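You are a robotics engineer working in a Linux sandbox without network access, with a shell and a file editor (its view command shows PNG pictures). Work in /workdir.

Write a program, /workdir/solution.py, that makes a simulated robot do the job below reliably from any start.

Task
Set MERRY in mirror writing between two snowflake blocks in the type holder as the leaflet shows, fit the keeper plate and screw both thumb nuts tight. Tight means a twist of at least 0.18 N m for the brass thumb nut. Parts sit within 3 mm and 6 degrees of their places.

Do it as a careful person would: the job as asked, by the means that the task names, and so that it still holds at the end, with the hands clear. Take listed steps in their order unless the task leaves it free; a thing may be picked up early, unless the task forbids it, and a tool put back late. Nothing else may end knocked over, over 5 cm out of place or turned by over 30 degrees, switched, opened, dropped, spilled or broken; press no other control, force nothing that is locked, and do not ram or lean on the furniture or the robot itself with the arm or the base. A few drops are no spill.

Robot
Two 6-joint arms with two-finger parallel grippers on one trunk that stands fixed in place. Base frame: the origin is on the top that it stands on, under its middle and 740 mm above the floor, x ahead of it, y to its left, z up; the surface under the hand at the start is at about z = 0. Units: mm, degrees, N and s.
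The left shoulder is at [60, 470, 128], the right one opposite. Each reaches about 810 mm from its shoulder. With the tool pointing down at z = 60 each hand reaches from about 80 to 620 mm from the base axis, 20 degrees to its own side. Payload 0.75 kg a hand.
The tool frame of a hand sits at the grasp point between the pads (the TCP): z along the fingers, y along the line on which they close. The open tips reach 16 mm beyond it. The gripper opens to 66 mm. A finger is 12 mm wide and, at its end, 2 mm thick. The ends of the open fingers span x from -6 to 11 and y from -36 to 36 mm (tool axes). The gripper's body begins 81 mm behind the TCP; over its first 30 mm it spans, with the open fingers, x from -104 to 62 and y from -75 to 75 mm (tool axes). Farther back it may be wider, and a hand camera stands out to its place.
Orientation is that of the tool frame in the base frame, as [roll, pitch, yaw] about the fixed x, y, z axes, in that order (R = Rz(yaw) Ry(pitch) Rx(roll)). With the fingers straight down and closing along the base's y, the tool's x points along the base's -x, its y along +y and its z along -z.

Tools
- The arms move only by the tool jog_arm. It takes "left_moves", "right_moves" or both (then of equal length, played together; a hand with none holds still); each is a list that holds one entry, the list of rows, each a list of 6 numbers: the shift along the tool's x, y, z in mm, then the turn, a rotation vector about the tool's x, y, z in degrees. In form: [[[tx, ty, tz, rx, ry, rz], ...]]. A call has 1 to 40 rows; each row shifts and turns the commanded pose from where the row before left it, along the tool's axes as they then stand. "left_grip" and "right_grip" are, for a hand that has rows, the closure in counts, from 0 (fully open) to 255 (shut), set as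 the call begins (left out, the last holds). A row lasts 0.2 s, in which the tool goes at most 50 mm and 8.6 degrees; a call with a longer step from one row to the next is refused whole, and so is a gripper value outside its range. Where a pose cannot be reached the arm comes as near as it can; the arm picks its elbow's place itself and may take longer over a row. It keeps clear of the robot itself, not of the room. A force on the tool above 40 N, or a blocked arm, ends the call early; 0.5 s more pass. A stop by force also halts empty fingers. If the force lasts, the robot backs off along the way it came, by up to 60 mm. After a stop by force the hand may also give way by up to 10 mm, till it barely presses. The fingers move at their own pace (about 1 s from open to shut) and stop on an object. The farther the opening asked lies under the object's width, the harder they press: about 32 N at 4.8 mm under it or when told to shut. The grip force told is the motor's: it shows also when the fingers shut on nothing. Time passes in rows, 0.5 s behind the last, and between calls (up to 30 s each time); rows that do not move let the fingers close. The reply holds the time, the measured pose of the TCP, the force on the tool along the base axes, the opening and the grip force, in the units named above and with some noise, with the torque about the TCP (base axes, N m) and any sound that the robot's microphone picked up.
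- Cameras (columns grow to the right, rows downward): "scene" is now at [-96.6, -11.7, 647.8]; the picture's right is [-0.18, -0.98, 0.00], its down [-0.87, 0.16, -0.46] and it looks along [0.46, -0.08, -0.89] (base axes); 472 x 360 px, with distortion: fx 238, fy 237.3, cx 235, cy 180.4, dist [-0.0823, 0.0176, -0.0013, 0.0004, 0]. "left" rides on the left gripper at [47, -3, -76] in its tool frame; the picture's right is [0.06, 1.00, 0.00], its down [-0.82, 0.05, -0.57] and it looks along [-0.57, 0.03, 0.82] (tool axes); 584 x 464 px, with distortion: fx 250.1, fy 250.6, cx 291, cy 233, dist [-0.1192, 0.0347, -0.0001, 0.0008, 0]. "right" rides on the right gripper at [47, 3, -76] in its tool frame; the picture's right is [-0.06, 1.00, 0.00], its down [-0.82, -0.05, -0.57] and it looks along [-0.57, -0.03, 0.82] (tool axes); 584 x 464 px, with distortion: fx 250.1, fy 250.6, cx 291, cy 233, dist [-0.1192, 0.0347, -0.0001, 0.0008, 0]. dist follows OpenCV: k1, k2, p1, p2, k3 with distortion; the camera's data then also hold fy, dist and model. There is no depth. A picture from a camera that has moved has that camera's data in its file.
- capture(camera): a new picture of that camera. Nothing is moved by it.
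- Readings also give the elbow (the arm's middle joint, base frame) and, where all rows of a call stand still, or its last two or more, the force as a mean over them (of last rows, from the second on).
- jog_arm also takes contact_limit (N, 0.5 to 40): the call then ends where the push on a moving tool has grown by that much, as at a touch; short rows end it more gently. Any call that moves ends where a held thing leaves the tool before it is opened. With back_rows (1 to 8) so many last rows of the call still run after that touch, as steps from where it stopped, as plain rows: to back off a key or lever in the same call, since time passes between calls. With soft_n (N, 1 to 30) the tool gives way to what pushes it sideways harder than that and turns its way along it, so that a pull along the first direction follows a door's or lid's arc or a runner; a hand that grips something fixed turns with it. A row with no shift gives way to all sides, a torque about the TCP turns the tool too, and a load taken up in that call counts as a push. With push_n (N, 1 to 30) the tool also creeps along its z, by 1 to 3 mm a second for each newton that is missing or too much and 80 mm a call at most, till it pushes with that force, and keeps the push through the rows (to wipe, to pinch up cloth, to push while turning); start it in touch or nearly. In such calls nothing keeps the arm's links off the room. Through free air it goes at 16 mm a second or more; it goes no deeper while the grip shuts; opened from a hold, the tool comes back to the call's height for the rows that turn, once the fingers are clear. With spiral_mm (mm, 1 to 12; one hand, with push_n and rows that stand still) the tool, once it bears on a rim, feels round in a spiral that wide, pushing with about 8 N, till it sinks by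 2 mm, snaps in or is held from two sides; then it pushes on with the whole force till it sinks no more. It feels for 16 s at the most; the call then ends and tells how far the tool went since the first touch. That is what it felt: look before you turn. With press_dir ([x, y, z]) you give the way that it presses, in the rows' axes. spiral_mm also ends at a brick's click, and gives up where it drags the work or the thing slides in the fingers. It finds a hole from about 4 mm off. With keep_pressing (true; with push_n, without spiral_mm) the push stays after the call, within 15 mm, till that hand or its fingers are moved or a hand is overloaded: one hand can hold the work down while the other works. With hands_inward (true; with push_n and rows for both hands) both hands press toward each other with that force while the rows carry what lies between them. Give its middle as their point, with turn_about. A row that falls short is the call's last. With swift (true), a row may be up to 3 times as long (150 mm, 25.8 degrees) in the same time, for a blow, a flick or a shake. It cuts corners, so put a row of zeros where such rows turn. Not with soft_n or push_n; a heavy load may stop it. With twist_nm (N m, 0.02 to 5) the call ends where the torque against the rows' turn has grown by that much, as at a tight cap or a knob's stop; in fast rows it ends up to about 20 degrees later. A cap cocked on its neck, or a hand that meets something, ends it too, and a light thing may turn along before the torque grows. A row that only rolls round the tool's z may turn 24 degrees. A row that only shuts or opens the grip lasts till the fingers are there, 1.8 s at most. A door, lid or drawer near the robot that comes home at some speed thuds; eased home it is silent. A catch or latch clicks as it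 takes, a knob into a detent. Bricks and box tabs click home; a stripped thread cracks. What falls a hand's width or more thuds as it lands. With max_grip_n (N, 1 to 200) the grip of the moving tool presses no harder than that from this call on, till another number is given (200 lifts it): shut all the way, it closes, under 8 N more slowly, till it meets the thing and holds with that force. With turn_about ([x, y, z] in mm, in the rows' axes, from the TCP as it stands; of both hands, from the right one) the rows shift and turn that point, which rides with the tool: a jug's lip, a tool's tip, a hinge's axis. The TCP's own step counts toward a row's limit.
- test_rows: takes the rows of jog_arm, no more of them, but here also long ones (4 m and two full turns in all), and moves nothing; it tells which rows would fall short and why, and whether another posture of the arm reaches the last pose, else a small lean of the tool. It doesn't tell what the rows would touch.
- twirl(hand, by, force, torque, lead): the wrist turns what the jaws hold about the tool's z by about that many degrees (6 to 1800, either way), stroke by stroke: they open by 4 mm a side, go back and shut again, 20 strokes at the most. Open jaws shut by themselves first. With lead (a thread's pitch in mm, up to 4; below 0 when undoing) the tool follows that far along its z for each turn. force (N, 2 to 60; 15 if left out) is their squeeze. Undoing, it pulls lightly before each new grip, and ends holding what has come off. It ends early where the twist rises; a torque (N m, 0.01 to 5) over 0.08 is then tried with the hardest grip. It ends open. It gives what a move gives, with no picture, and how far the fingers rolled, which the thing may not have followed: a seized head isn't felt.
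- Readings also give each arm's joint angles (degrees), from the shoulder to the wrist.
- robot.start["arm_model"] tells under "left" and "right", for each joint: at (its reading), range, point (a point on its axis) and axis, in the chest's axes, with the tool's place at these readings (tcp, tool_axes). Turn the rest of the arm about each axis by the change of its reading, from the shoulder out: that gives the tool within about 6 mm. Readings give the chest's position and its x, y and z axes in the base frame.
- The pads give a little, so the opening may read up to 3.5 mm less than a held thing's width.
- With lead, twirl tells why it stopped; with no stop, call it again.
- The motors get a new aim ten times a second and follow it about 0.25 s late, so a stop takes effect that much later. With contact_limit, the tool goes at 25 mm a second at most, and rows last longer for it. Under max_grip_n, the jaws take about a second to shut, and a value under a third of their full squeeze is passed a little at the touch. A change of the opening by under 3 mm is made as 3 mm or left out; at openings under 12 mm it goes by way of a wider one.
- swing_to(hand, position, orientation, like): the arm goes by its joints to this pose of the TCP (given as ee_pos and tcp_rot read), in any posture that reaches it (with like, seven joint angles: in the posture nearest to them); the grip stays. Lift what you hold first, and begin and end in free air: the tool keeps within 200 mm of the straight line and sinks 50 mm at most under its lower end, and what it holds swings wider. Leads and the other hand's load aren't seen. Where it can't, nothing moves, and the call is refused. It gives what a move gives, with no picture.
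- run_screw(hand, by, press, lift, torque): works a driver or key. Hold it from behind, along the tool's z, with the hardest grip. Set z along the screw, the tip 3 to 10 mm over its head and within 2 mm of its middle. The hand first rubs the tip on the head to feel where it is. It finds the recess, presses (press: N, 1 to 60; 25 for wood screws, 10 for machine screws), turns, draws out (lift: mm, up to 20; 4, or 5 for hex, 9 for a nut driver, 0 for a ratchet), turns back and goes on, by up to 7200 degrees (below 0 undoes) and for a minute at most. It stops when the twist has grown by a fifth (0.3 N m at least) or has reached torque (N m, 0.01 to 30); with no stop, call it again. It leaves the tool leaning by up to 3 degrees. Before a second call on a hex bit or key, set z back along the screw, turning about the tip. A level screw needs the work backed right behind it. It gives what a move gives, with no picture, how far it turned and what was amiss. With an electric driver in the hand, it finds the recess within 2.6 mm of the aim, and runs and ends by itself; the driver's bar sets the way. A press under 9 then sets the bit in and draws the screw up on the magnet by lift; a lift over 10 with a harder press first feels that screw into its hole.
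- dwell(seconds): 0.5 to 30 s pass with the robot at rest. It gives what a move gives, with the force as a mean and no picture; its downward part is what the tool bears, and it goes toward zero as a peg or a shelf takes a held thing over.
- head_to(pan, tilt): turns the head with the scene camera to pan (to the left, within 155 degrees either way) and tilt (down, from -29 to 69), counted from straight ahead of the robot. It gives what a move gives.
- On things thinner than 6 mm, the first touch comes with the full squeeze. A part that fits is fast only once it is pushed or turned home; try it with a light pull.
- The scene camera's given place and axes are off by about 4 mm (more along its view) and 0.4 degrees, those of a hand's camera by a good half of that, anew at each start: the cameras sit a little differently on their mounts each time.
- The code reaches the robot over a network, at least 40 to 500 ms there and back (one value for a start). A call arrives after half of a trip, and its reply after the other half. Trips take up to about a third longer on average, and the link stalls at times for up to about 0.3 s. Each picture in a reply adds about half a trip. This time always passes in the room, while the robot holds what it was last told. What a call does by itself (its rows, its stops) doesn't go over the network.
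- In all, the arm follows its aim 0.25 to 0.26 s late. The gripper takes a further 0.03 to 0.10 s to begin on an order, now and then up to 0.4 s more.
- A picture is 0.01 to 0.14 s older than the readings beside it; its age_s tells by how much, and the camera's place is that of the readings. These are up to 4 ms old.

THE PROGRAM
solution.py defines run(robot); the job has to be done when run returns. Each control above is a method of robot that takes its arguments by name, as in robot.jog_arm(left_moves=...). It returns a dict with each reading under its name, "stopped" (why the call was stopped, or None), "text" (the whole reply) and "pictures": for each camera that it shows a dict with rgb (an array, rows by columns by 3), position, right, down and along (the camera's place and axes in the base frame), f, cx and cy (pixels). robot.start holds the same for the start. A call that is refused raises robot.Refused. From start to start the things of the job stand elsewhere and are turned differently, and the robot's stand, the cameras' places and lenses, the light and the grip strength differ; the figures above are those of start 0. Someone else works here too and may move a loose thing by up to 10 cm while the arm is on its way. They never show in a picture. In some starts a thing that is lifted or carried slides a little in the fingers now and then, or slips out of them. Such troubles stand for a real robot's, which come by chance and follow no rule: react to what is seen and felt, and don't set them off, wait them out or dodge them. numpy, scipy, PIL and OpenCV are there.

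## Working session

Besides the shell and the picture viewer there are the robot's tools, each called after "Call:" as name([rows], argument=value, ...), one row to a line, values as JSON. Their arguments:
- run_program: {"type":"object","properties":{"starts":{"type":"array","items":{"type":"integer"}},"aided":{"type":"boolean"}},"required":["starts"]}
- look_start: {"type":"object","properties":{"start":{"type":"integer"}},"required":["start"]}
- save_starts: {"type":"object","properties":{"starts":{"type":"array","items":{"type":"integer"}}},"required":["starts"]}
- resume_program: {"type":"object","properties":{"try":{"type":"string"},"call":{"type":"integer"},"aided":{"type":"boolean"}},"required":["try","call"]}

Start 0 reads:
time: 0.0
left_ee_pos: [281.5, 215.6, 301.1]
left_tcp_rot: [179.6, -0.3, 179.9]
left_force: [-1.0, -0.6, 0.1]
left_wrist_torque: [-0.02, 0.01, 0.01]
left_finger_gap: 65.9
left_grasp_force: 0.1
left_joint angles: [49.0, -2.3, 0.0, 78.7, 0.0, 104.1, 48.8]
left_elbow: [91.0, 433.9, 430.1]
right_ee_pos: [345.3, -78.6, 217.7]
right_tcp_rot: [-179.2, -0.5, 180.0]
right_force: [-0.2, 0.5, -0.3]
right_wrist_torque: [0.03, -0.05, 0.02]
right_finger_gap: 65.9
right_grasp_force: 0.1
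right_joint angles: [53.9, 27.7, 0.0, 52.4, 0.0, 100.8, 53.8]
right_elbow: [172.9, -314.9, 365.9]
chest position: [0.2, 0.0, 127.9]
chest axes: [[1.0, 0.0, 0.0], [0.0, 1.0, 0.0], [0.0, 0.0, 1.0]]
head pan, tilt: [-10.4, 62.4]
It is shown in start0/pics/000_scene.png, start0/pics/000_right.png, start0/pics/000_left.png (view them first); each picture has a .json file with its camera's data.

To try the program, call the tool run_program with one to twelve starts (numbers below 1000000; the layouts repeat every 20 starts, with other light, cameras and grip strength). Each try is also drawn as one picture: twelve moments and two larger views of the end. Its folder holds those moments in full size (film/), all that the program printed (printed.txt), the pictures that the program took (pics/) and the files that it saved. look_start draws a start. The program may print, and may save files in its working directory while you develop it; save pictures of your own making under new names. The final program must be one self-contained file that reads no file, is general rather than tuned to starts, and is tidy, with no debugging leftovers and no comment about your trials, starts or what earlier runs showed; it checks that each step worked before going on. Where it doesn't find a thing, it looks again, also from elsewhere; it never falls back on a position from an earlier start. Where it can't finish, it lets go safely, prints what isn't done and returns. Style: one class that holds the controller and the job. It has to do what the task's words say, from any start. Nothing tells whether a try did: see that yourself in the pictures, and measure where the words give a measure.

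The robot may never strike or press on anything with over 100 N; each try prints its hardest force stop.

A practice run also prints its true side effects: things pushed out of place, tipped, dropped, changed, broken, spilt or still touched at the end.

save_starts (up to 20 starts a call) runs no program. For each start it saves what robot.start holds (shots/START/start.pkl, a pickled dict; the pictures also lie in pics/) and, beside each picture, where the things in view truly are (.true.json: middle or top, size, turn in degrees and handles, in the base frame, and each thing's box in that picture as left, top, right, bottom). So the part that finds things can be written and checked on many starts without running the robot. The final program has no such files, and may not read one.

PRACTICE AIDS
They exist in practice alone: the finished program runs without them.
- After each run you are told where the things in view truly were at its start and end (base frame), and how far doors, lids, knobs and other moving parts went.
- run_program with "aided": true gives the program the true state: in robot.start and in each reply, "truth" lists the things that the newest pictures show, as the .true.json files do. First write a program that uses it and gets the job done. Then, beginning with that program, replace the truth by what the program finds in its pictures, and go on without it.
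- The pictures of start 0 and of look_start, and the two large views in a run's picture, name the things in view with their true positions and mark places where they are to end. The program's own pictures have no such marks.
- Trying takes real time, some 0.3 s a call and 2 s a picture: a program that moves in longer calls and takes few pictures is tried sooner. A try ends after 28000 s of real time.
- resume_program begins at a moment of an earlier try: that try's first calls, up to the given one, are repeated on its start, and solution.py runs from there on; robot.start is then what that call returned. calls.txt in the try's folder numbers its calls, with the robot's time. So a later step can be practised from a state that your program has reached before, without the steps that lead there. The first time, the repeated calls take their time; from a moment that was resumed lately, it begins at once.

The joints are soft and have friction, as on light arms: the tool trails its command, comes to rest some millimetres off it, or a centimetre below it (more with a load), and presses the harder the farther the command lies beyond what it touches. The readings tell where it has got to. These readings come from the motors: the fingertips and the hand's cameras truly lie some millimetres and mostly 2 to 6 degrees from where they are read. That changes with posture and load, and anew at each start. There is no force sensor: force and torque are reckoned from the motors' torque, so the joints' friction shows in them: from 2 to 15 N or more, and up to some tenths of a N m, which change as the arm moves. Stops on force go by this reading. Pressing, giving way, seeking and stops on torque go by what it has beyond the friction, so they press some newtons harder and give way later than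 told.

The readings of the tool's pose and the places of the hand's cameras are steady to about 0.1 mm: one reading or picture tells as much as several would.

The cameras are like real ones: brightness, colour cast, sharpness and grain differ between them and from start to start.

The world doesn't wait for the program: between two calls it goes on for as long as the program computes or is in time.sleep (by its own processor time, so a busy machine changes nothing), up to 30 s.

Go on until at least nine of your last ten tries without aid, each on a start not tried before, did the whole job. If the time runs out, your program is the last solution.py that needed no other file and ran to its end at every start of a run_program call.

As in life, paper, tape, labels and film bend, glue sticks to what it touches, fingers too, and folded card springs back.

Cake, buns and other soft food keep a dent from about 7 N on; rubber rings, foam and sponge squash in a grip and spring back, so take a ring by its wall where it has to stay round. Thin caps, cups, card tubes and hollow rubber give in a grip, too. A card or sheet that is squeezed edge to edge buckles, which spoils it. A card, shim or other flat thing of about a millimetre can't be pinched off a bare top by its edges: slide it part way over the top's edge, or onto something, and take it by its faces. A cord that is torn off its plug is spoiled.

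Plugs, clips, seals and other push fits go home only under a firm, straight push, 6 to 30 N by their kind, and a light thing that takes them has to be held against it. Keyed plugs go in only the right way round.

```bash
cd /workdir; ls -laR . | head -50; cat start0/pics/*.json; nproc; free -g; python3 -c "import cv2, scipy, numpy; print(cv2.__version__, scipy.__version__, numpy.__version__)"; pip list 2>/dev/null
```

```text
.:
total 16
drwxr-xr-x  4 agent agent 4096 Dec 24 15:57 .
drwxr-xr-x 22 root  root  4096 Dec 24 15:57 ..
drwxr-xr-x  2 agent agent 4096 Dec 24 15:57 pics
drwxr-xr-x  3 agent agent 4096 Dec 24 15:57 start0

./pics:
total 8
drwxr-xr-x 2 agent agent 4096 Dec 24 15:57 .
drwxr-xr-x 4 agent agent 4096 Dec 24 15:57 ..

./start0:
total 12
drwxr-xr-x 3 agent agent 4096 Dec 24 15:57 .
drwxr-xr-x 4 agent agent 4096 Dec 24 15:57 ..
drwxr-xr-x 2 agent agent 4096 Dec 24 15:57 pics

./start0/pics:
total 1120
drwxr-xr-x 2 agent agent   4096 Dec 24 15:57 .
drwxr-xr-x 3 agent agent   4096 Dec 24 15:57 ..
-rw-r--r-- 1 agent agent    273 Jan  1  1970 000_left.json
-rw-r--r-- 1 agent agent 389433 Jan  1  1970 000_left.png
-rw-r--r-- 1 agent agent    275 Jan  1  1970 000_right.json
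-rw-r--r-- 1 agent agent 441316 Jan  1  1970 000_right.png
-rw-r--r-- 1 agent agent    273 Jan  1  1970 000_scene.json
-rw-r--r-- 1 agent agent 286817 Jan  1  1970 000_scene.png
{"position": [235.0, 212.3, 376.8], "right": [-0.0588, 0.9983, 0.0075], "down": [0.8209, 0.0441, 0.5694], "along": [0.5681, 0.0395, -0.822], "f": 250.1, "cx": 291.0, "cy": 233.0, "fy": 250.6, "dist": [-0.1192, 0.0347, -0.0001, 0.0008, 0], "model": "radial", "age_s": 0.129}{"position": [299.8, -74.8, 293.6], "right": [0.059, 0.9982, -0.0139], "down": [0.8227, -0.0408, 0.5671], "along": [0.5655, -0.0449, -0.8236], "f": 250.1, "cx": 291.0, "cy": 233.0, "fy": 250.6, "dist": [-0.1192, 0.0347, -0.0001, 0.0008, 0], "model": "radial", "age_s": 0.132}{"position": [-96.6, -11.7, 647.8], "right": [-0.1812, -0.9834, 0.0], "down": [-0.8715, 0.1606, -0.4634], "along": [0.4557, -0.084, -0.8861], "f": 238.0, "cx": 235.0, "cy": 180.4, "fy": 237.3, "dist": [-0.0823, 0.0176, -0.0013, 0.0004, 0], "model": "radial", "age_s": 0.12}2
               total        used        free      shared  buff/cache   available
Mem:               3           0           3           0           0           3
Swap:              0           0           0
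4.12.0 1.16.1 2.3.5
```

View /workdir/start0/pics/000_scene.png

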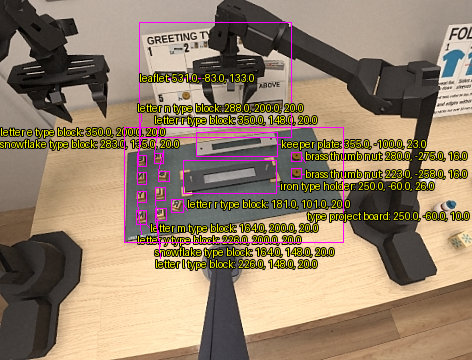

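View /workdir/start0/pics/000_right.png

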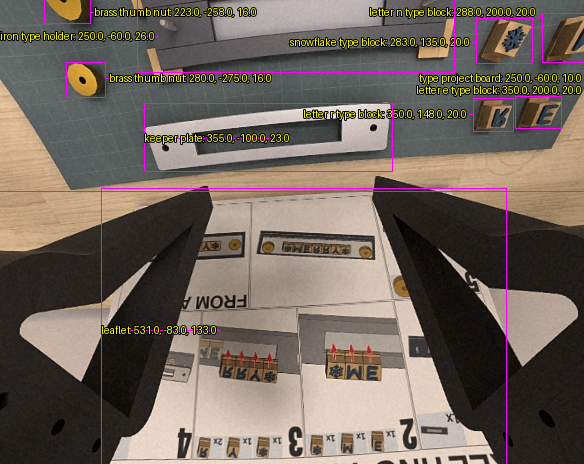

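View /workdir/start0/pics/000_left.png

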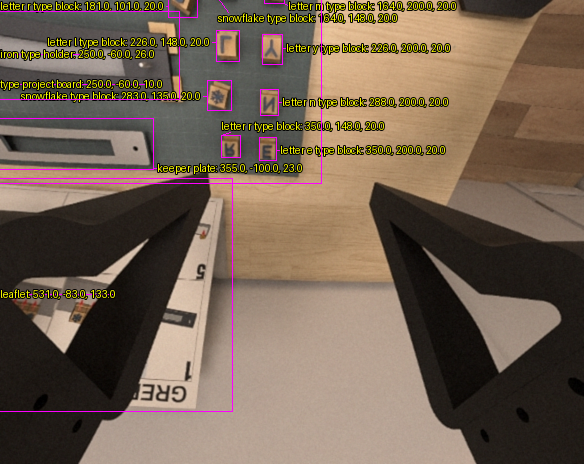

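Call:
save_starts(starts=[0,1,2,3,4,5,6,7,8,9,10,11,12,13,14,15,16,17,18,19])

```text
shots/0: start.pkl, pics/000_scene.true.json, pics/000_right.true.json, pics/000_left.true.json
shots/1: start.pkl, pics/000_scene.true.json, pics/000_right.true.json, pics/000_left.true.json
shots/2: start.pkl, pics/000_scene.true.json, pics/000_right.true.json, pics/000_left.true.json
shots/3: start.pkl, pics/000_scene.true.json, pics/000_right.true.json, pics/000_left.true.json
shots/4: start.pkl, pics/000_scene.true.json, pics/000_right.true.json, pics/000_left.true.json
shots/5: start.pkl, pics/000_scene.true.json, pics/000_right.true.json, pics/000_left.true.json
shots/6: start.pkl, pics/000_scene.true.json, pics/000_right.true.json, pics/000_left.true.json
shots/7: start.pkl, pics/000_scene.true.json, pics/000_right.true.json, pics/000_left.true.json
shots/8: start.pkl, pics/000_scene.true.json, pics/000_right.true.json, pics/000_left.true.json
shots/9: start.pkl, pics/000_scene.true.json, pics/000_right.true.json, pics/000_left.true.json
shots/10: start.pkl, pics/000_scene.true.json, pics/000_right.true.json, pics/000_left.true.json
shots/11: start.pkl, pics/000_scene.true.json, pics/000_right.true.json, pics/000_left.true.json
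shots/12: start.pkl, pics/000_scene.true.json, pics/000_right.true.json, pics/000_left.true.json
shots/13: start.pkl, pics/000_scene.true.json, pics/000_right.true.json, pics/000_left.true.json
shots/14: start.pkl, pics/000_scene.true.json, pics/000_right.true.json, pics/000_left.true.json
shots/15: start.pkl, pics/000_scene.true.json, pics/000_right.true.json, pics/000_left.true.json
shots/16: start.pkl, pics/000_scene.true.json, pics/000_right.true.json, pics/000_left.true.json
shots/17: start.pkl, pics/000_scene.true.json, pics/000_right.true.json, pics/000_left.true.json
shots/18: start.pkl, pics/000_scene.true.json, pics/000_right.true.json, pics/000_left.true.json
shots/19: start.pkl, pics/000_scene.true.json, pics/000_right.true.json, pics/000_left.true.json
```

Call:
look_start(start=1)

```text
time: 0.0
left_ee_pos: [351.4, 226.6, 220.2]
left_tcp_rot: [179.6, -0.5, 179.9]
left_force: [0.2, 0.1, 0.7]
left_wrist_torque: [0.0, -0.04, 0.01]
left_finger_gap: 65.9
left_grasp_force: 0.0
left_joint angles: [39.8, 4.3, 0.0, 86.2, 0.0, 90.2, 39.7]
left_elbow: [123.0, 418.0, 422.8]
right_ee_pos: [396.2, -469.7, 217.1]
right_tcp_rot: [-179.8, -0.4, -179.7]
right_force: [0.2, -0.1, 0.1]
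right_wrist_torque: [-0.03, -0.03, -0.01]
right_finger_gap: 65.9
right_grasp_force: 0.2
right_joint angles: [0.2, -4.1, 0.0, 96.9, -0.2, 87.6, -0.1]
right_elbow: [97.9, -469.9, 432.1]
chest position: [-0.1, -0.0, 128.0]
chest axes: [[1.0, 0.0, 0.0], [0.0, 1.0, 0.0], [0.0, 0.0, 1.0]]
head pan, tilt: [8.0, 60.5]
pictures: runs/002_start1/pics/000_scene.png, runs/002_start1/pics/000_right.png, runs/002_start1/pics/000_left.png
```

```bash
cd /workdir; ls shots/0/pics; cat shots/0/pics/000_scene.true.json; echo; python3 -c "
import pickle
s=pickle.load(open('shots/0/start.pkl','rb'))
for k,v in s.items():
    if k=='pictures':
        for c,p in v.items(): print(c,{a:(b if a!='rgb' else b.shape) for a,b in p.items()})
    else: print(k,repr(v))
"
```

```text
000_left.json
000_left.png
000_left.true.json
000_right.json
000_right.png
000_right.true.json
000_scene.json
000_scene.png
000_scene.true.json
{"time_s": 0.0, "things": [{"name": "snowflake type block", "centre": [283.0, 135.0, 20.0], "size": [22.0, 30.0, 23.0], "yaw": -105.0, "tilt": 0, "foot_top_z": [8.0, 31.0], "box": [158, 171, 169, 181]}, {"name": "letter m type block", "centre": [164.0, 200.0, 20.0], "size": [22.0, 30.0, 23.0], "yaw": -90.0, "tilt": 0, "foot_top_z": [8.0, 31.0], "box": [136, 210, 146, 224]}, {"name": "letter e type block", "centre": [350.0, 200.0, 20.0], "size": [22.0, 30.0, 23.0], "yaw": -90.0, "tilt": 0, "foot_top_z": [8.0, 31.0], "box": [137, 155, 146, 166]}, {"name": "letter r type block", "centre": [181.0, 101.0, 20.0], "size": [22.0, 30.0, 23.0], "yaw": -117.0, "tilt": 0, "foot_top_z": [8.0, 31.0], "box": [171, 199, 183, 212]}, {"name": "letter r type block", "centre": [350.0, 148.0, 20.0], "size": [22.0, 30.0, 23.0], "yaw": -90.0, "tilt": 0, "foot_top_z": [8.0, 31.0], "box": [154, 153, 163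, 163]}, {"name": "letter y type block", "centre": [226.0, 200.0, 20.0], "size": [22.0, 30.0, 23.0], "yaw": -90.0, "tilt": 0, "foot_top_z": [8.0, 31.0], "box": [137, 191, 146, 202]}, {"name": "snowflake type block", "centre": [164.0, 148.0, 20.0], "size": [22.0, 30.0, 23.0], "yaw": -90.0, "tilt": 0, "foot_top_z": [8.0, 31.0], "box": [155, 208, 166, 220]}, {"name": "keeper plate", "centre": [355.0, -100.0, 23.0], "size": [256.0, 48.0, 5.0], "yaw": -90.0, "tilt": 0, "foot_top_z": [20.0, 25.0], "box": [196, 132, 277, 156]}, {"name": "brass thumb nut", "centre": [280.0, -275.0, 16.0], "size": [28.0, 28.0, 15.0], "yaw": -90.0, "tilt": 0, "foot_top_z": [8.0, 23.0], "box": [291, 152, 301, 161]}, {"name": "brass thumb nut", "centre": [223.0, -258.0, 16.0], "size": [28.0, 28.0, 15.0], "yaw": -101.0, "tilt": 0, "foot_top_z": [8.0, 23.0], "box": [291, 168, 301, 178]}, {"name": "leaflet", "centre": [531.0, -83.0, 133.0], "size": [420.0, 193.0, 265.0], "yaw": -91.0, "tilt": 0, "foot_top_z": [0.0, 265.0], "box": [139, 22, 291, 137]}, {"name": "iron type holder", "centre": [250.0, -60.0, 26.0], "size": [270.0, 64.0, 36.0], "yaw": -90.0, "tilt": 0, "foot_top_z": [8.0, 44.0], "box": [183, 160, 276, 193]}, {"name": "type project board", "centre": [250.0, -60.0, 10.0], "size": [620.0, 290.0, 20.0], "yaw": -90.0, "tilt": 0, "foot_top_z": [0.0, 20.0], "box": [124, 127, 343, 242]}, {"name": "letter n type block", "centre": [288.0, 200.0, 20.0], "size": [22.0, 30.0, 23.0], "yaw": -90.0, "tilt": 0, "foot_top_z": [8.0, 31.0], "box": [137, 172, 146, 184]}, {"name": "letter l type block", "centre": [226.0, 148.0, 20.0], "size": [22.0, 30.0, 23.0], "yaw": -90.0, "tilt": 0, "foot_top_z": [8.0, 31.0], "box": [155, 187, 165, 200]}]}
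stopped None
text 'time: 0.0\nleft_ee_pos: [281.5, 215.6, 301.1]\nleft_tcp_rot: [179.6, -0.3, 179.9]\nleft_force: [-1.0, -0.6, 0.1]\nleft_wrist_torque: [-0.02, 0.01, 0.01]\nleft_finger_gap: 65.9\nleft_grasp_force: 0.1\nleft_joint angles: [49.0, -2.3, 0.0, 78.7, 0.0, 104.1, 48.8]\nleft_elbow: [91.0, 433.9, 430.1]\nright_ee_pos: [345.3, -78.6, 217.7]\nright_tcp_rot: [-179.2, -0.5, 180.0]\nright_force: [-0.2, 0.5, -0.3]\nright_wrist_torque: [0.03, -0.05, 0.02]\nright_finger_gap: 65.9\nright_grasp_force: 0.1\nright_joint angles: [53.9, 27.7, 0.0, 52.4, 0.0, 100.8, 53.8]\nright_elbow: [172.9, -314.9, 365.9]\nchest position: [0.2, 0.0, 127.9]\nchest axes: [[1.0, 0.0, 0.0], [0.0, 1.0, 0.0], [0.0, 0.0, 1.0]]\nhead pan, tilt: [-10.4, 62.4]'
time 0.0
left_ee_pos [281.5, 215.6, 301.1]
left_tcp_rot [179.6, -0.3, 179.9]
left_force [-1.0, -0.6, 0.1]
left_wrist_torque [-0.02, 0.01, 0.01]
left_finger_gap 65.9
left_grasp_force 0.1
left_joint angles [49.0, -2.3, 0.0, 78.7, 0.0, 104.1, 48.8]
left_elbow [91.0, 433.9, 430.1]
right_ee_pos [345.3, -78.6, 217.7]
right_tcp_rot [-179.2, -0.5, 180.0]
right_force [-0.2, 0.5, -0.3]
right_wrist_torque [0.03, -0.05, 0.02]
right_finger_gap 65.9
right_grasp_force 0.1
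right_joint angles [53.9, 27.7, 0.0, 52.4, 0.0, 100.8, 53.8]
right_elbow [172.9, -314.9, 365.9]
chest position [0.2, 0.0, 127.9]
chest axes [[1.0, 0.0, 0.0], [0.0, 1.0, 0.0], [0.0, 0.0, 1.0]]
head pan, tilt [-10.4, 62.4]
scene {'position': array([-96.6, -11.7, 647.8]), 'right': array([-0.1812, -0.9834,  0.    ]), 'down': array([-0.8715,  0.1606, -0.4634]), 'along': array([ 0.4557, -0.084 , -0.8861]), 'f': 238.0, 'cx': 235.0, 'cy': 180.4, 'fy': 237.3, 'dist': array([-0.0823,  0.0176, -0.0013,  0.0004,  0.    ]), 'model': 'radial', 'age_s': 0.12, 'rgb': (360, 472, 3)}
right {'position': array([299.8, -74.8, 293.6]), 'right': array([ 0.059 ,  0.9982, -0.0139]), 'down': array([ 0.8227, -0.0408,  0.5671]), 'along': array([ 0.5655, -0.0449, -0.8236]), 'f': 250.1, 'cx': 291.0, 'cy': 233.0, 'fy': 250.6, 'dist': array([-1.192e-01,  3.470e-02, -1.000e-04,  8.000e-04,  0.000e+00]), 'model': 'radial', 'age_s': 0.132, 'rgb': (464, 584, 3)}
left {'position': array([235. , 212.3, 376.8]), 'right': array([-0.0588,  0.9983,  0.0075]), 'down': array([0.8209, 0.0441, 0.5694]), 'along': array([ 0.5681,  0.0395, -0.822 ]), 'f': 250.1, 'cx': 291.0, 'cy': 233.0, 'fy': 250.6, 'dist': array([-1.192e-01,  3.470e-02, -1.000e-04,  8.000e-04,  0.000e+00]), 'model': 'radial', 'age_s': 0.129, 'rgb': (464, 584, 3)}
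arm_model {'left': {'at': [48.95, -2.28, 0.0, 78.67, 0.01, 104.15, 48.84], 'range': [[-175.0, 175.0], [-104.0, 70.0], [0.0, 0.0], [2.0, 178.0], [-175.0, 175.0], [-105.0, 126.0], [-175.0, 175.0]], 'point': [[60.0, 470.0, -48.0], [60.0, 470.0, 0.0], [60.0, 470.0, 0.0], [91.2, 434.1, 302.2], [218.9, 287.5, 349.2], [282.7, 214.2, 372.8], [282.1, 215.0, 268.0]], 'axis': [[0.0, 0.0, -1.0], [0.7541, 0.6567, 0.0], [0.0, 0.0, 0.0], [0.7541, 0.6567, 0.0], [-0.6383, 0.7329, -0.2354], [0.7542, 0.6567, -0.0002], [0.0063, -0.0069, 1.0]], 'slides': [False, False, False, False, False, False, False], 'tcp': [281.5, 215.6, 173.1], 'tool_axes': [[-1.0, 0.0012, 0.0055], [0.0012, 1.0, 0.0069], [-0.0055, 0.0069, -1.0]]}, 'right': {'at': [53.89, 27.69, 0.0, 52.44, 0.01, 100.83, 53.8], 'range': [[-175.0, 175.0], [-104.0, 70.0], [0.0, 0.0], [2.0, 178.0], [-175.0, 175.0], [-105.0, 126.0], [-175.0, 175.0]], 'point': [[60.0, -470.0, -48.0], [60.0, -470.0, 0.0], [60.0, -470.0, 0.0], [173.2, -314.8, 238.0], [289.3, -155.6, 272.3], [347.4, -76.0, 289.5], [346.3, -77.4, 184.8]], 'axis': [[0.0, 0.0, 1.0], [-0.8079, 0.5893, 0.0], [0.0, 0.0, 0.0], [-0.8079, 0.5893, 0.0], [0.5806, 0.7959, 0.1716], [-0.8079, 0.5893, 0.0002], [-0.01, -0.0133, -0.9999]], 'slides': [False, False, False, False, False, False, False], 'tcp': [345.5, -78.7, 89.8], 'tool_axes': [[-1.0, -0.0007, 0.0092], [-0.0009, 0.9999, -0.0133], [-0.0092, -0.0133, -0.9999]]}}
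```

```bash
cd /workdir; python3 -c "
import json,pickle
for i in range(20):
    T={}
    L=[]
    for c in ['scene','right','left']:
        t=json.load(open(f'shots/{i}/pics/000_{c}.true.json'))
        for x in t['things']:
            k=(x['name'],tuple(x['centre']))
            if k not in T: T[k]=x
    s=pickle.load(open(f'shots/{i}/start.pkl','rb'))
    print('---',i,s['left_ee_pos'],s['right_ee_pos'],s['head pan, tilt'],s['chest position'])
    for k,x in sorted(T.items()):
        print('   ',x['name'],x['centre'],x['size'],x['yaw'],x['tilt'], {a:b for a,b in x.items() if a not in ('name','centre','size','yaw','tilt','box','foot_top_z')} or '')
"
```

```text
--- 0 [281.5, 215.6, 301.1] [345.3, -78.6, 217.7] [-10.4, 62.4] [0.2, 0.0, 127.9]
    brass thumb nut [223.0, -258.0, 16.0] [28.0, 28.0, 15.0] -101.0 0 
    brass thumb nut [280.0, -275.0, 16.0] [28.0, 28.0, 15.0] -90.0 0 
    iron type holder [250.0, -60.0, 26.0] [270.0, 64.0, 36.0] -90.0 0 
    keeper plate [355.0, -100.0, 23.0] [256.0, 48.0, 5.0] -90.0 0 
    leaflet [531.0, -83.0, 133.0] [420.0, 193.0, 265.0] -91.0 0 
    letter e type block [350.0, 200.0, 20.0] [22.0, 30.0, 23.0] -90.0 0 
    letter l type block [226.0, 148.0, 20.0] [22.0, 30.0, 23.0] -90.0 0 
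    letter m type block [164.0, 200.0, 20.0] [22.0, 30.0, 23.0] -90.0 0 
    letter n type block [288.0, 200.0, 20.0] [22.0, 30.0, 23.0] -90.0 0 
    letter r type block [181.0, 101.0, 20.0] [22.0, 30.0, 23.0] -117.0 0 
    letter r type block [350.0, 148.0, 20.0] [22.0, 30.0, 23.0] -90.0 0 
    letter y type block [226.0, 200.0, 20.0] [22.0, 30.0, 23.0] -90.0 0 
    snowflake type block [164.0, 148.0, 20.0] [22.0, 30.0, 23.0] -90.0 0 
    snowflake type block [283.0, 135.0, 20.0] [22.0, 30.0, 23.0] -105.0 0 
    type project board [250.0, -60.0, 10.0] [620.0, 290.0, 20.0] -90.0 0 
--- 1 [351.4, 226.6, 220.2] [396.2, -469.7, 217.1] [8.0, 60.5] [-0.1, -0.0, 128.0]
    brass thumb nut [310.0, -225.0, 16.0] [28.0, 28.0, 15.0] -90.0 0 
    brass thumb nut [380.0, -225.0, 16.0] [28.0, 28.0, 15.0] -90.0 0 
    iron type holder [350.0, -10.0, 26.0] [270.0, 64.0, 36.0] -90.0 0 
    keeper plate [455.0, -50.0, 23.0] [256.0, 48.0, 5.0] -90.0 0 
    leaflet [622.0, -75.0, 133.0] [420.0, 193.0, 265.0] -88.0 0 
    letter e type block [435.0, 257.0, 20.0] [22.0, 30.0, 23.0] -13.0 0 
    letter l type block [326.0, 198.0, 20.0] [22.0, 30.0, 23.0] -90.0 0 
    letter m type block [264.0, 250.0, 20.0] [22.0, 30.0, 23.0] -90.0 0 
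    letter n type block [388.0, 250.0, 20.0] [22.0, 30.0, 23.0] -90.0 0 
    letter r type block [264.0, 146.0, 20.0] [22.0, 30.0, 23.0] -90.0 0 
    letter r type block [450.0, 198.0, 20.0] [22.0, 30.0, 23.0] -90.0 0 
    letter y type block [326.0, 250.0, 20.0] [22.0, 30.0, 23.0] -90.0 0 
    snowflake type block [264.0, 198.0, 20.0] [22.0, 30.0, 23.0] -90.0 0 
    snowflake type block [388.0, 198.0, 20.0] [22.0, 30.0, 23.0] -90.0 0 
    tin [225.0, -605.0, 12.0] [50.0, 50.0, 24.0] -90.0 0 
    type project board [350.0, -10.0, 10.0] [620.0, 290.0, 20.0] -90.0 0 
--- 2 [310.8, 169.4, 243.9] [282.6, -64.3, 248.7] [-4.6, 60.6] [-0.0, 0.0, 128.2]
    brass thumb nut [210.0, -275.0, 16.0] [28.0, 28.0, 15.0] -90.0 0 
    brass thumb nut [280.0, -275.0, 16.0] [28.0, 28.0, 15.0] -90.0 0 
    iron type holder [250.0, -60.0, 26.0] [270.0, 64.0, 36.0] -90.0 0 
    keeper plate [355.0, -100.0, 23.0] [256.0, 48.0, 5.0] -90.0 0 
    leaflet [519.0, 9.0, 133.0] [420.0, 193.0, 265.0] -88.0 0 
    letter e type block [350.0, 200.0, 20.0] [22.0, 30.0, 23.0] -90.0 0 
    letter l type block [226.0, 148.0, 20.0] [22.0, 30.0, 23.0] -90.0 0 
    letter m type block [176.0, 214.0, 20.0] [22.0, 30.0, 23.0] 123.0 0 
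    letter n type block [288.0, 200.0, 20.0] [22.0, 30.0, 23.0] -90.0 0 
    letter r type block [164.0, 96.0, 20.0] [22.0, 30.0, 23.0] -90.0 0 
    letter r type block [350.0, 148.0, 20.0] [22.0, 30.0, 23.0] -90.0 0 
    letter y type block [226.0, 200.0, 20.0] [22.0, 30.0, 23.0] -90.0 0 
    snowflake type block [178.0, 142.0, 20.0] [22.0, 30.0, 23.0] 17.0 0 
    snowflake type block [291.0, 158.0, 20.0] [22.0, 30.0, 23.0] -131.0 0 
    type project board [250.0, -60.0, 10.0] [620.0, 290.0, 20.0] -90.0 0 
--- 3 [369.7, 196.7, 219.6] [341.9, -92.2, 218.5] [4.4, 65.5] [-0.1, 0.0, 127.8]
    brass thumb nut [210.0, -275.0, 16.0] [28.0, 28.0, 15.0] -90.0 0 
    brass thumb nut [280.0, -275.0, 16.0] [28.0, 28.0, 15.0] -90.0 0 
    iron type holder [250.0, -60.0, 26.0] [270.0, 64.0, 36.0] -90.0 0 
    keeper plate [355.0, -100.0, 23.0] [256.0, 48.0, 5.0] -90.0 0 
    leaflet [515.0, -108.0, 133.0] [420.0, 193.0, 265.0] -89.0 0 
    letter e type block [350.0, 200.0, 20.0] [22.0, 30.0, 23.0] -90.0 0 
    letter l type block [226.0, 148.0, 20.0] [22.0, 30.0, 23.0] -90.0 0 
    letter m type block [164.0, 200.0, 20.0] [22.0, 30.0, 23.0] -90.0 0 
    letter n type block [288.0, 200.0, 20.0] [22.0, 30.0, 23.0] -90.0 0 
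    letter r type block [164.0, 96.0, 20.0] [22.0, 30.0, 23.0] -90.0 0 
    letter r type block [350.0, 148.0, 20.0] [22.0, 30.0, 23.0] -90.0 0 
    letter y type block [215.0, 202.0, 20.0] [22.0, 30.0, 23.0] 28.0 0 
    snowflake type block [164.0, 148.0, 20.0] [22.0, 30.0, 23.0] -90.0 0 
    snowflake type block [288.0, 148.0, 20.0] [22.0, 30.0, 23.0] -90.0 0 
    type project board [250.0, -60.0, 10.0] [620.0, 290.0, 20.0] -90.0 0 
--- 4 [306.8, 177.5, 256.5] [346.1, -76.1, 218.1] [-16.8, 65.7] [-0.1, -0.1, 128.0]
    brass thumb nut [191.0, -295.0, 16.0] [28.0, 28.0, 15.0] -122.0 0 
    brass thumb nut [280.0, -275.0, 16.0] [28.0, 28.0, 15.0] -90.0 0 
    iron type holder [250.0, -60.0, 26.0] [270.0, 64.0, 36.0] -90.0 0 
    keeper plate [355.0, -100.0, 23.0] [256.0, 48.0, 5.0] -90.0 0 
    leaflet [526.0, -132.0, 133.0] [420.0, 193.0, 265.0] -89.0 0 
    letter e type block [350.0, 200.0, 20.0] [22.0, 30.0, 23.0] -90.0 0 
    letter l type block [226.0, 148.0, 20.0] [22.0, 30.0, 23.0] -90.0 0 
    letter m type block [164.0, 200.0, 20.0] [22.0, 30.0, 23.0] -90.0 0 
    letter n type block [288.0, 200.0, 20.0] [22.0, 30.0, 23.0] -90.0 0 
    letter r type block [164.0, 96.0, 20.0] [22.0, 30.0, 23.0] -90.0 0 
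    letter r type block [350.0, 148.0, 20.0] [22.0, 30.0, 23.0] -90.0 0 
    letter y type block [226.0, 200.0, 20.0] [22.0, 30.0, 23.0] -90.0 0 
    snowflake type block [173.0, 161.0, 20.0] [22.0, 30.0, 23.0] 108.0 0 
    snowflake type block [288.0, 148.0, 20.0] [22.0, 30.0, 23.0] -90.0 0 
    type project board [250.0, -60.0, 10.0] [620.0, 290.0, 20.0] -90.0 0 
--- 5 [393.5, 282.5, 219.9] [338.0, -103.6, 219.0] [4.0, 67.3] [-0.1, 0.0, 128.1]
    brass thumb nut [210.0, -275.0, 16.0] [28.0, 28.0, 15.0] -90.0 0 
    brass thumb nut [280.0, -275.0, 16.0] [28.0, 28.0, 15.0] -90.0 0 
    iron type holder [250.0, -60.0, 26.0] [270.0, 64.0, 36.0] -90.0 0 
    keeper plate [355.0, -100.0, 23.0] [256.0, 48.0, 5.0] -90.0 0 
    leaflet [524.0, 16.0, 133.0] [420.0, 193.0, 265.0] -91.0 0 
    letter e type block [350.0, 200.0, 20.0] [22.0, 30.0, 23.0] -90.0 0 
    letter l type block [226.0, 148.0, 20.0] [22.0, 30.0, 23.0] -90.0 0 
    letter m type block [164.0, 200.0, 20.0] [22.0, 30.0, 23.0] -90.0 0 
    letter n type block [288.0, 200.0, 20.0] [22.0, 30.0, 23.0] -90.0 0 
    letter r type block [164.0, 96.0, 20.0] [22.0, 30.0, 23.0] -90.0 0 
    letter r type block [350.0, 148.0, 20.0] [22.0, 30.0, 23.0] -90.0 0 
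    letter y type block [226.0, 200.0, 20.0] [22.0, 30.0, 23.0] -90.0 0 
    snowflake type block [164.0, 148.0, 20.0] [22.0, 30.0, 23.0] -90.0 0 
    snowflake type block [288.0, 148.0, 20.0] [22.0, 30.0, 23.0] -90.0 0 
    type project board [250.0, -60.0, 10.0] [620.0, 290.0, 20.0] -90.0 0 
--- 6 [369.1, 197.0, 219.8] [351.5, -43.9, 217.3] [-17.1, 55.5] [-0.1, -0.0, 128.1]
    brass thumb nut [210.0, -275.0, 16.0] [28.0, 28.0, 15.0] -90.0 0 
    brass thumb nut [280.0, -275.0, 16.0] [28.0, 28.0, 15.0] -90.0 0 
    iron type holder [250.0, -60.0, 26.0] [270.0, 64.0, 36.0] -90.0 0 
    keeper plate [355.0, -100.0, 23.0] [256.0, 48.0, 5.0] -90.0 0 
    leaflet [525.0, -76.0, 133.0] [420.0, 193.0, 265.0] -88.0 0 
    letter e type block [350.0, 200.0, 20.0] [22.0, 30.0, 23.0] -90.0 0 
    letter l type block [226.0, 148.0, 20.0] [22.0, 30.0, 23.0] -90.0 0 
    letter m type block [164.0, 200.0, 20.0] [22.0, 30.0, 23.0] -90.0 0 
    letter n type block [288.0, 200.0, 20.0] [22.0, 30.0, 23.0] -90.0 0 
    letter r type block [164.0, 96.0, 20.0] [22.0, 30.0, 23.0] -90.0 0 
    letter r type block [350.0, 148.0, 20.0] [22.0, 30.0, 23.0] -90.0 0 
    letter y type block [226.0, 200.0, 20.0] [22.0, 30.0, 23.0] -90.0 0 
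    snowflake type block [177.0, 156.0, 20.0] [22.0, 30.0, 23.0] 115.0 0 
    snowflake type block [288.0, 148.0, 20.0] [22.0, 30.0, 23.0] -90.0 0 
    type project board [250.0, -60.0, 10.0] [620.0, 290.0, 20.0] -90.0 0 
--- 7 [302.5, 185.1, 243.5] [343.3, -88.0, 218.2] [-7.0, 61.5] [0.1, 0.3, 128.1]
    brass thumb nut [210.0, -275.0, 16.0] [28.0, 28.0, 15.0] -90.0 0 
    brass thumb nut [280.0, -275.0, 16.0] [28.0, 28.0, 15.0] -90.0 0 
    iron type holder [250.0, -60.0, 26.0] [270.0, 64.0, 36.0] -90.0 0 
    keeper plate [355.0, -100.0, 23.0] [256.0, 48.0, 5.0] -90.0 0 
    leaflet [525.0, -75.0, 133.0] [420.0, 193.0, 265.0] -87.0 0 
    letter e type block [350.0, 200.0, 20.0] [22.0, 30.0, 23.0] -90.0 0 
    letter l type block [226.0, 148.0, 20.0] [22.0, 30.0, 23.0] -90.0 0 
    letter m type block [164.0, 200.0, 20.0] [22.0, 30.0, 23.0] -90.0 0 
    letter n type block [288.0, 200.0, 20.0] [22.0, 30.0, 23.0] -90.0 0 
    letter r type block [164.0, 96.0, 20.0] [22.0, 30.0, 23.0] -90.0 0 
    letter r type block [350.0, 148.0, 20.0] [22.0, 30.0, 23.0] -90.0 0 
    letter y type block [226.0, 200.0, 20.0] [22.0, 30.0, 23.0] -90.0 0 
    snowflake type block [164.0, 148.0, 20.0] [22.0, 30.0, 23.0] -90.0 0 
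    snowflake type block [288.0, 148.0, 20.0] [22.0, 30.0, 23.0] -90.0 0 
    type project board [250.0, -60.0, 10.0] [620.0, 290.0, 20.0] -90.0 0 
--- 8 [353.1, 225.3, 220.4] [349.6, -58.9, 217.8] [-19.8, 68.8] [-0.1, -0.2, 128.1]
    brass thumb nut [210.0, -275.0, 16.0] [28.0, 28.0, 15.0] -90.0 0 
    brass thumb nut [280.0, -275.0, 16.0] [28.0, 28.0, 15.0] -90.0 0 
    iron type holder [250.0, -60.0, 26.0] [270.0, 64.0, 36.0] -90.0 0 
    keeper plate [355.0, -100.0, 23.0] [256.0, 48.0, 5.0] -90.0 0 
    leaflet [528.0, -123.0, 133.0] [420.0, 193.0, 265.0] -93.0 0 
    letter e type block [350.0, 200.0, 20.0] [22.0, 30.0, 23.0] -90.0 0 
    letter l type block [226.0, 148.0, 20.0] [22.0, 30.0, 23.0] -90.0 0 
    letter m type block [164.0, 200.0, 20.0] [22.0, 30.0, 23.0] -90.0 0 
    letter n type block [288.0, 200.0, 20.0] [22.0, 30.0, 23.0] -90.0 0 
    letter r type block [164.0, 96.0, 20.0] [22.0, 30.0, 23.0] -90.0 0 
    letter r type block [350.0, 148.0, 20.0] [22.0, 30.0, 23.0] -90.0 0 
    letter y type block [226.0, 200.0, 20.0] [22.0, 30.0, 23.0] -90.0 0 
    snowflake type block [182.0, 151.0, 20.0] [22.0, 30.0, 23.0] -175.0 0 
    snowflake type block [288.0, 148.0, 20.0] [22.0, 30.0, 23.0] -90.0 0 
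    type project board [250.0, -60.0, 10.0] [620.0, 290.0, 20.0] -90.0 0 
--- 9 [305.6, 179.6, 276.0] [344.5, -83.8, 244.6] [0.3, 51.2] [-0.0, 0.1, 128.0]
    brass thumb nut [210.0, -275.0, 16.0] [28.0, 28.0, 15.0] -90.0 0 
    brass thumb nut [261.0, -255.0, 16.0] [28.0, 28.0, 15.0] -100.0 0 
    iron type holder [250.0, -60.0, 26.0] [270.0, 64.0, 36.0] -90.0 0 
    keeper plate [355.0, -100.0, 23.0] [256.0, 48.0, 5.0] -90.0 0 
    leaflet [512.0, -114.0, 133.0] [420.0, 193.0, 265.0] -91.0 0 
    letter e type block [350.0, 200.0, 20.0] [22.0, 30.0, 23.0] -90.0 0 
    letter l type block [226.0, 148.0, 20.0] [22.0, 30.0, 23.0] -90.0 0 
    letter m type block [151.0, 189.0, 20.0] [22.0, 30.0, 23.0] -62.0 0 
    letter n type block [288.0, 200.0, 20.0] [22.0, 30.0, 23.0] -90.0 0 
    letter r type block [164.0, 96.0, 20.0] [22.0, 30.0, 23.0] -90.0 0 
    letter r type block [336.0, 157.0, 20.0] [22.0, 30.0, 23.0] -67.0 0 
    letter y type block [226.0, 200.0, 20.0] [22.0, 30.0, 23.0] -90.0 0 
    snowflake type block [164.0, 148.0, 20.0] [22.0, 30.0, 23.0] -90.0 0 
    snowflake type block [288.0, 148.0, 20.0] [22.0, 30.0, 23.0] -90.0 0 
    type project board [250.0, -60.0, 10.0] [620.0, 290.0, 20.0] -90.0 0 
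--- 10 [310.0, 171.7, 274.6] [345.3, -77.7, 218.5] [-9.8, 52.5] [0.1, -0.0, 127.9]
    brass thumb nut [210.0, -275.0, 16.0] [28.0, 28.0, 15.0] -90.0 0 
    brass thumb nut [280.0, -275.0, 16.0] [28.0, 28.0, 15.0] -90.0 0 
    iron type holder [250.0, -60.0, 26.0] [270.0, 64.0, 36.0] -90.0 0 
    keeper plate [355.0, -100.0, 23.0] [256.0, 48.0, 5.0] -90.0 0 
    leaflet [526.0, -99.0, 133.0] [420.0, 193.0, 265.0] -86.0 0 
    letter e type block [342.0, 212.0, 20.0] [22.0, 30.0, 23.0] 127.0 0 
    letter l type block [226.0, 148.0, 20.0] [22.0, 30.0, 23.0] -90.0 0 
    letter m type block [164.0, 200.0, 20.0] [22.0, 30.0, 23.0] -90.0 0 
    letter n type block [288.0, 200.0, 20.0] [22.0, 30.0, 23.0] -90.0 0 
    letter r type block [164.0, 96.0, 20.0] [22.0, 30.0, 23.0] -90.0 0 
    letter r type block [350.0, 148.0, 20.0] [22.0, 30.0, 23.0] -90.0 0 
    letter y type block [226.0, 200.0, 20.0] [22.0, 30.0, 23.0] -90.0 0 
    snowflake type block [164.0, 148.0, 20.0] [22.0, 30.0, 23.0] -90.0 0 
    snowflake type block [288.0, 148.0, 20.0] [22.0, 30.0, 23.0] -90.0 0 
    type project board [250.0, -60.0, 10.0] [620.0, 290.0, 20.0] -90.0 0 
--- 11 [311.9, 169.2, 269.7] [349.8, -54.5, 218.1] [-11.8, 52.1] [0.1, 0.0, 128.1]
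    brass thumb nut [260.0, -275.0, 16.0] [28.0, 28.0, 15.0] -90.0 0 
    brass thumb nut [330.0, -275.0, 16.0] [28.0, 28.0, 15.0] -90.0 0 
    iron type holder [300.0, -60.0, 26.0] [270.0, 64.0, 36.0] -90.0 0 
    keeper plate [405.0, -100.0, 23.0] [256.0, 48.0, 5.0] -90.0 0 
    leaflet [563.0, -3.0, 133.0] [420.0, 193.0, 265.0] -88.0 0 
    letter e type block [410.0, 212.0, 20.0] [22.0, 30.0, 23.0] 147.0 0 
    letter l type block [276.0, 148.0, 20.0] [22.0, 30.0, 23.0] -90.0 0 
    letter m type block [214.0, 200.0, 20.0] [22.0, 30.0, 23.0] -90.0 0 
    letter n type block [338.0, 200.0, 20.0] [22.0, 30.0, 23.0] -90.0 0 
    letter r type block [214.0, 96.0, 20.0] [22.0, 30.0, 23.0] -90.0 0 
    letter r type block [400.0, 148.0, 20.0] [22.0, 30.0, 23.0] -90.0 0 
    letter y type block [276.0, 200.0, 20.0] [22.0, 30.0, 23.0] -90.0 0 
    snowflake type block [214.0, 148.0, 20.0] [22.0, 30.0, 23.0] -90.0 0 
    snowflake type block [338.0, 148.0, 20.0] [22.0, 30.0, 23.0] -90.0 0 
    type project board [300.0, -60.0, 10.0] [620.0, 290.0, 20.0] -90.0 0 
--- 12 [425.3, 340.3, 219.8] [345.8, -74.6, 218.4] [-14.6, 60.4] [0.1, 0.2, 127.9]
    brass thumb nut [210.0, -275.0, 16.0] [28.0, 28.0, 15.0] -90.0 0 
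    brass thumb nut [280.0, -275.0, 16.0] [28.0, 28.0, 15.0] -90.0 0 
    iron type holder [250.0, -60.0, 26.0] [270.0, 64.0, 36.0] -90.0 0 
    keeper plate [355.0, -100.0, 23.0] [256.0, 48.0, 5.0] -90.0 0 
    leaflet [530.0, -43.0, 133.0] [420.0, 193.0, 265.0] -90.0 0 
    letter e type block [350.0, 200.0, 20.0] [22.0, 30.0, 23.0] -90.0 0 
    letter l type block [226.0, 148.0, 20.0] [22.0, 30.0, 23.0] -90.0 0 
    letter m type block [162.0, 184.0, 20.0] [22.0, 30.0, 23.0] -94.0 0 
    letter n type block [288.0, 200.0, 20.0] [22.0, 30.0, 23.0] -90.0 0 
    letter r type block [164.0, 96.0, 20.0] [22.0, 30.0, 23.0] -90.0 0 
    letter r type block [350.0, 148.0, 20.0] [22.0, 30.0, 23.0] -90.0 0 
    letter y type block [226.0, 200.0, 20.0] [22.0, 30.0, 23.0] -90.0 0 
    snowflake type block [164.0, 148.0, 20.0] [22.0, 30.0, 23.0] -90.0 0 
    snowflake type block [277.0, 151.0, 20.0] [22.0, 30.0, 23.0] 24.0 0 
    type project board [250.0, -60.0, 10.0] [620.0, 290.0, 20.0] -90.0 0 
--- 13 [359.7, 214.0, 219.3] [282.7, -64.1, 247.5] [-1.5, 54.9] [-0.1, 0.1, 128.0]
    brass thumb nut [210.0, -275.0, 16.0] [28.0, 28.0, 15.0] -90.0 0 
    brass thumb nut [280.0, -275.0, 16.0] [28.0, 28.0, 15.0] -90.0 0 
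    iron type holder [250.0, -60.0, 26.0] [270.0, 64.0, 36.0] -90.0 0 
    keeper plate [355.0, -100.0, 23.0] [256.0, 48.0, 5.0] -90.0 0 
    leaflet [523.0, -135.0, 133.0] [420.0, 193.0, 265.0] -93.0 0 
    letter e type block [337.0, 209.0, 20.0] [22.0, 30.0, 23.0] -30.0 0 
    letter l type block [226.0, 148.0, 20.0] [22.0, 30.0, 23.0] -90.0 0 
    letter m type block [164.0, 200.0, 20.0] [22.0, 30.0, 23.0] -90.0 0 
    letter n type block [288.0, 200.0, 20.0] [22.0, 30.0, 23.0] -90.0 0 
    letter r type block [164.0, 96.0, 20.0] [22.0, 30.0, 23.0] -90.0 0 
    letter r type block [350.0, 148.0, 20.0] [22.0, 30.0, 23.0] -90.0 0 
    letter y type block [226.0, 200.0, 20.0] [22.0, 30.0, 23.0] -90.0 0 
    snowflake type block [164.0, 148.0, 20.0] [22.0, 30.0, 23.0] -90.0 0 
    snowflake type block [288.0, 148.0, 20.0] [22.0, 30.0, 23.0] -90.0 0 
    type project board [250.0, -60.0, 10.0] [620.0, 290.0, 20.0] -90.0 0 
--- 14 [355.4, 221.2, 220.1] [395.7, -470.2, 214.2] [-9.7, 50.9] [-0.1, -0.1, 128.0]
    brass thumb nut [310.0, -225.0, 16.0] [28.0, 28.0, 15.0] -90.0 0 
    brass thumb nut [380.0, -225.0, 16.0] [28.0, 28.0, 15.0] -90.0 0 
    iron type holder [350.0, -10.0, 26.0] [270.0, 64.0, 36.0] -90.0 0 
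    keeper plate [455.0, -50.0, 23.0] [256.0, 48.0, 5.0] -90.0 0 
    letter e type block [450.0, 250.0, 20.0] [22.0, 30.0, 23.0] -90.0 0 
    letter l type block [326.0, 198.0, 20.0] [22.0, 30.0, 23.0] -90.0 0 
    letter m type block [264.0, 250.0, 20.0] [22.0, 30.0, 23.0] -90.0 0 
    letter n type block [388.0, 250.0, 20.0] [22.0, 30.0, 23.0] -90.0 0 
    letter r type block [264.0, 146.0, 20.0] [22.0, 30.0, 23.0] -90.0 0 
    letter r type block [430.0, 178.0, 20.0] [22.0, 30.0, 23.0] -91.0 0 
    letter y type block [326.0, 250.0, 20.0] [22.0, 30.0, 23.0] -90.0 0 
    snowflake type block [264.0, 198.0, 20.0] [22.0, 30.0, 23.0] -90.0 0 
    snowflake type block [370.0, 180.0, 20.0] [22.0, 30.0, 23.0] 168.0 0 
    snowman [130.0, -600.0, 31.0] [40.0, 40.0, 62.0] -90.0 0 
    tin [225.0, -605.0, 12.0] [50.0, 50.0, 24.0] -90.0 0 
    type project board [350.0, -10.0, 10.0] [620.0, 290.0, 20.0] -90.0 0 
--- 15 [307.1, 176.7, 286.0] [349.0, -58.4, 217.8] [-11.9, 59.3] [0.1, 0.1, 128.0]
    brass thumb nut [210.0, -275.0, 16.0] [28.0, 28.0, 15.0] -90.0 0 
    brass thumb nut [271.0, -256.0, 16.0] [28.0, 28.0, 15.0] -165.0 0 
    iron type holder [250.0, -60.0, 26.0] [270.0, 64.0, 36.0] -90.0 0 
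    keeper plate [355.0, -100.0, 23.0] [256.0, 48.0, 5.0] -90.0 0 
    leaflet [530.0, -85.0, 133.0] [420.0, 193.0, 265.0] -90.0 0 
    letter e type block [350.0, 200.0, 20.0] [22.0, 30.0, 23.0] -90.0 0 
    letter l type block [226.0, 148.0, 20.0] [22.0, 30.0, 23.0] -90.0 0 
    letter m type block [164.0, 200.0, 20.0] [22.0, 30.0, 23.0] -90.0 0 
    letter n type block [288.0, 200.0, 20.0] [22.0, 30.0, 23.0] -90.0 0 
    letter r type block [164.0, 96.0, 20.0] [22.0, 30.0, 23.0] -90.0 0 
    letter r type block [335.0, 132.0, 20.0] [22.0, 30.0, 23.0] -135.0 0 
    letter y type block [218.0, 195.0, 20.0] [22.0, 30.0, 23.0] 158.0 0 
    snowflake type block [164.0, 148.0, 20.0] [22.0, 30.0, 23.0] -90.0 0 
    snowflake type block [288.0, 148.0, 20.0] [22.0, 30.0, 23.0] -90.0 0 
    type project board [250.0, -60.0, 10.0] [620.0, 290.0, 20.0] -90.0 0 
--- 16 [392.4, 312.9, 249.2] [346.7, -72.3, 218.0] [-3.9, 64.7] [0.1, -0.0, 128.1]
    brass thumb nut [210.0, -275.0, 16.0] [28.0, 28.0, 15.0] -90.0 0 
    brass thumb nut [280.0, -275.0, 16.0] [28.0, 28.0, 15.0] -90.0 0 
    iron type holder [250.0, -60.0, 26.0] [270.0, 64.0, 36.0] -90.0 0 
    keeper plate [355.0, -100.0, 23.0] [256.0, 48.0, 5.0] -90.0 0 
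    leaflet [519.0, -102.0, 133.0] [420.0, 193.0, 265.0] -91.0 0 
    letter e type block [358.0, 206.0, 20.0] [22.0, 30.0, 23.0] -96.0 0 
    letter l type block [226.0, 148.0, 20.0] [22.0, 30.0, 23.0] -90.0 0 
    letter m type block [171.0, 206.0, 20.0] [22.0, 30.0, 23.0] -81.0 0 
    letter n type block [288.0, 200.0, 20.0] [22.0, 30.0, 23.0] -90.0 0 
    letter r type block [164.0, 96.0, 20.0] [22.0, 30.0, 23.0] -90.0 0 
    letter r type block [350.0, 148.0, 20.0] [22.0, 30.0, 23.0] -90.0 0 
    letter y type block [226.0, 200.0, 20.0] [22.0, 30.0, 23.0] -90.0 0 
    snowflake type block [164.0, 148.0, 20.0] [22.0, 30.0, 23.0] -90.0 0 
    snowflake type block [290.0, 138.0, 20.0] [22.0, 30.0, 23.0] 96.0 0 
    type project board [250.0, -60.0, 10.0] [620.0, 290.0, 20.0] -90.0 0 
--- 17 [305.0, 180.2, 259.2] [349.4, -59.0, 217.4] [-3.8, 55.4] [0.0, 0.0, 128.1]
    brass thumb nut [210.0, -275.0, 16.0] [28.0, 28.0, 15.0] -90.0 0 
    brass thumb nut [280.0, -275.0, 16.0] [28.0, 28.0, 15.0] -90.0 0 
    iron type holder [250.0, -60.0, 26.0] [270.0, 64.0, 36.0] -90.0 0 
    keeper plate [355.0, -100.0, 23.0] [256.0, 48.0, 5.0] -90.0 0 
    leaflet [520.0, -29.0, 133.0] [420.0, 193.0, 265.0] -87.0 0 
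    letter e type block [350.0, 200.0, 20.0] [22.0, 30.0, 23.0] -90.0 0 
    letter l type block [226.0, 148.0, 20.0] [22.0, 30.0, 23.0] -90.0 0 
    letter m type block [164.0, 200.0, 20.0] [22.0, 30.0, 23.0] -90.0 0 
    letter n type block [288.0, 200.0, 20.0] [22.0, 30.0, 23.0] -90.0 0 
    letter r type block [164.0, 96.0, 20.0] [22.0, 30.0, 23.0] -90.0 0 
    letter r type block [350.0, 148.0, 20.0] [22.0, 30.0, 23.0] -90.0 0 
    letter y type block [226.0, 200.0, 20.0] [22.0, 30.0, 23.0] -90.0 0 
    snowflake type block [164.0, 148.0, 20.0] [22.0, 30.0, 23.0] -90.0 0 
    snowflake type block [287.0, 158.0, 20.0] [22.0, 30.0, 23.0] -45.0 0 
    type project board [250.0, -60.0, 10.0] [620.0, 290.0, 20.0] -90.0 0 
--- 18 [292.0, 200.3, 298.9] [397.1, -469.8, 294.2] [9.3, 59.9] [-0.1, 0.2, 128.1]
    brass thumb nut [310.0, -225.0, 16.0] [28.0, 28.0, 15.0] -90.0 0 
    brass thumb nut [380.0, -225.0, 16.0] [28.0, 28.0, 15.0] -90.0 0 
    iron type holder [350.0, -10.0, 26.0] [270.0, 64.0, 36.0] -90.0 0 
    keeper plate [455.0, -50.0, 23.0] [256.0, 48.0, 5.0] -90.0 0 
    letter e type block [450.0, 250.0, 20.0] [22.0, 30.0, 23.0] -90.0 0 
    letter l type block [326.0, 198.0, 20.0] [22.0, 30.0, 23.0] -90.0 0 
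    letter m type block [264.0, 250.0, 20.0] [22.0, 30.0, 23.0] -90.0 0 
    letter n type block [388.0, 250.0, 20.0] [22.0, 30.0, 23.0] -90.0 0 
    letter r type block [264.0, 146.0, 20.0] [22.0, 30.0, 23.0] -90.0 0 
    letter r type block [450.0, 198.0, 20.0] [22.0, 30.0, 23.0] -90.0 0 
    letter y type block [326.0, 250.0, 20.0] [22.0, 30.0, 23.0] -90.0 0 
    snowflake type block [279.0, 191.0, 20.0] [22.0, 30.0, 23.0] 171.0 0 
    snowflake type block [388.0, 198.0, 20.0] [22.0, 30.0, 23.0] -90.0 0 
    tin [225.0, -605.0, 12.0] [50.0, 50.0, 24.0] -90.0 0 
    type project board [350.0, -10.0, 10.0] [620.0, 290.0, 20.0] -90.0 0 
--- 19 [343.4, 239.9, 220.1] [344.4, -81.8, 218.3] [-13.2, 56.7] [0.0, 0.2, 128.2]
    brass thumb nut [215.0, -294.0, 16.0] [28.0, 28.0, 15.0] 5.0 0 
    brass thumb nut [280.0, -275.0, 16.0] [28.0, 28.0, 15.0] -90.0 0 
    iron type holder [250.0, -60.0, 26.0] [270.0, 64.0, 36.0] -90.0 0 
    keeper plate [355.0, -100.0, 23.0] [256.0, 48.0, 5.0] -90.0 0 
    leaflet [527.0, -69.0, 133.0] [420.0, 193.0, 265.0] -92.0 0 
    letter e type block [350.0, 200.0, 20.0] [22.0, 30.0, 23.0] -90.0 0 
    letter l type block [226.0, 148.0, 20.0] [22.0, 30.0, 23.0] -90.0 0 
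    letter m type block [164.0, 200.0, 20.0] [22.0, 30.0, 23.0] -90.0 0 
    letter n type block [288.0, 200.0, 20.0] [22.0, 30.0, 23.0] -90.0 0 
    letter r type block [164.0, 96.0, 20.0] [22.0, 30.0, 23.0] -90.0 0 
    letter r type block [350.0, 148.0, 20.0] [22.0, 30.0, 23.0] -90.0 0 
    letter y type block [226.0, 200.0, 20.0] [22.0, 30.0, 23.0] -90.0 0 
    snowflake type block [164.0, 148.0, 20.0] [22.0, 30.0, 23.0] -90.0 0 
    snowflake type block [288.0, 148.0, 20.0] [22.0, 30.0, 23.0] -90.0 0 
    type project board [250.0, -60.0, 10.0] [620.0, 290.0, 20.0] -90.0 0 
```

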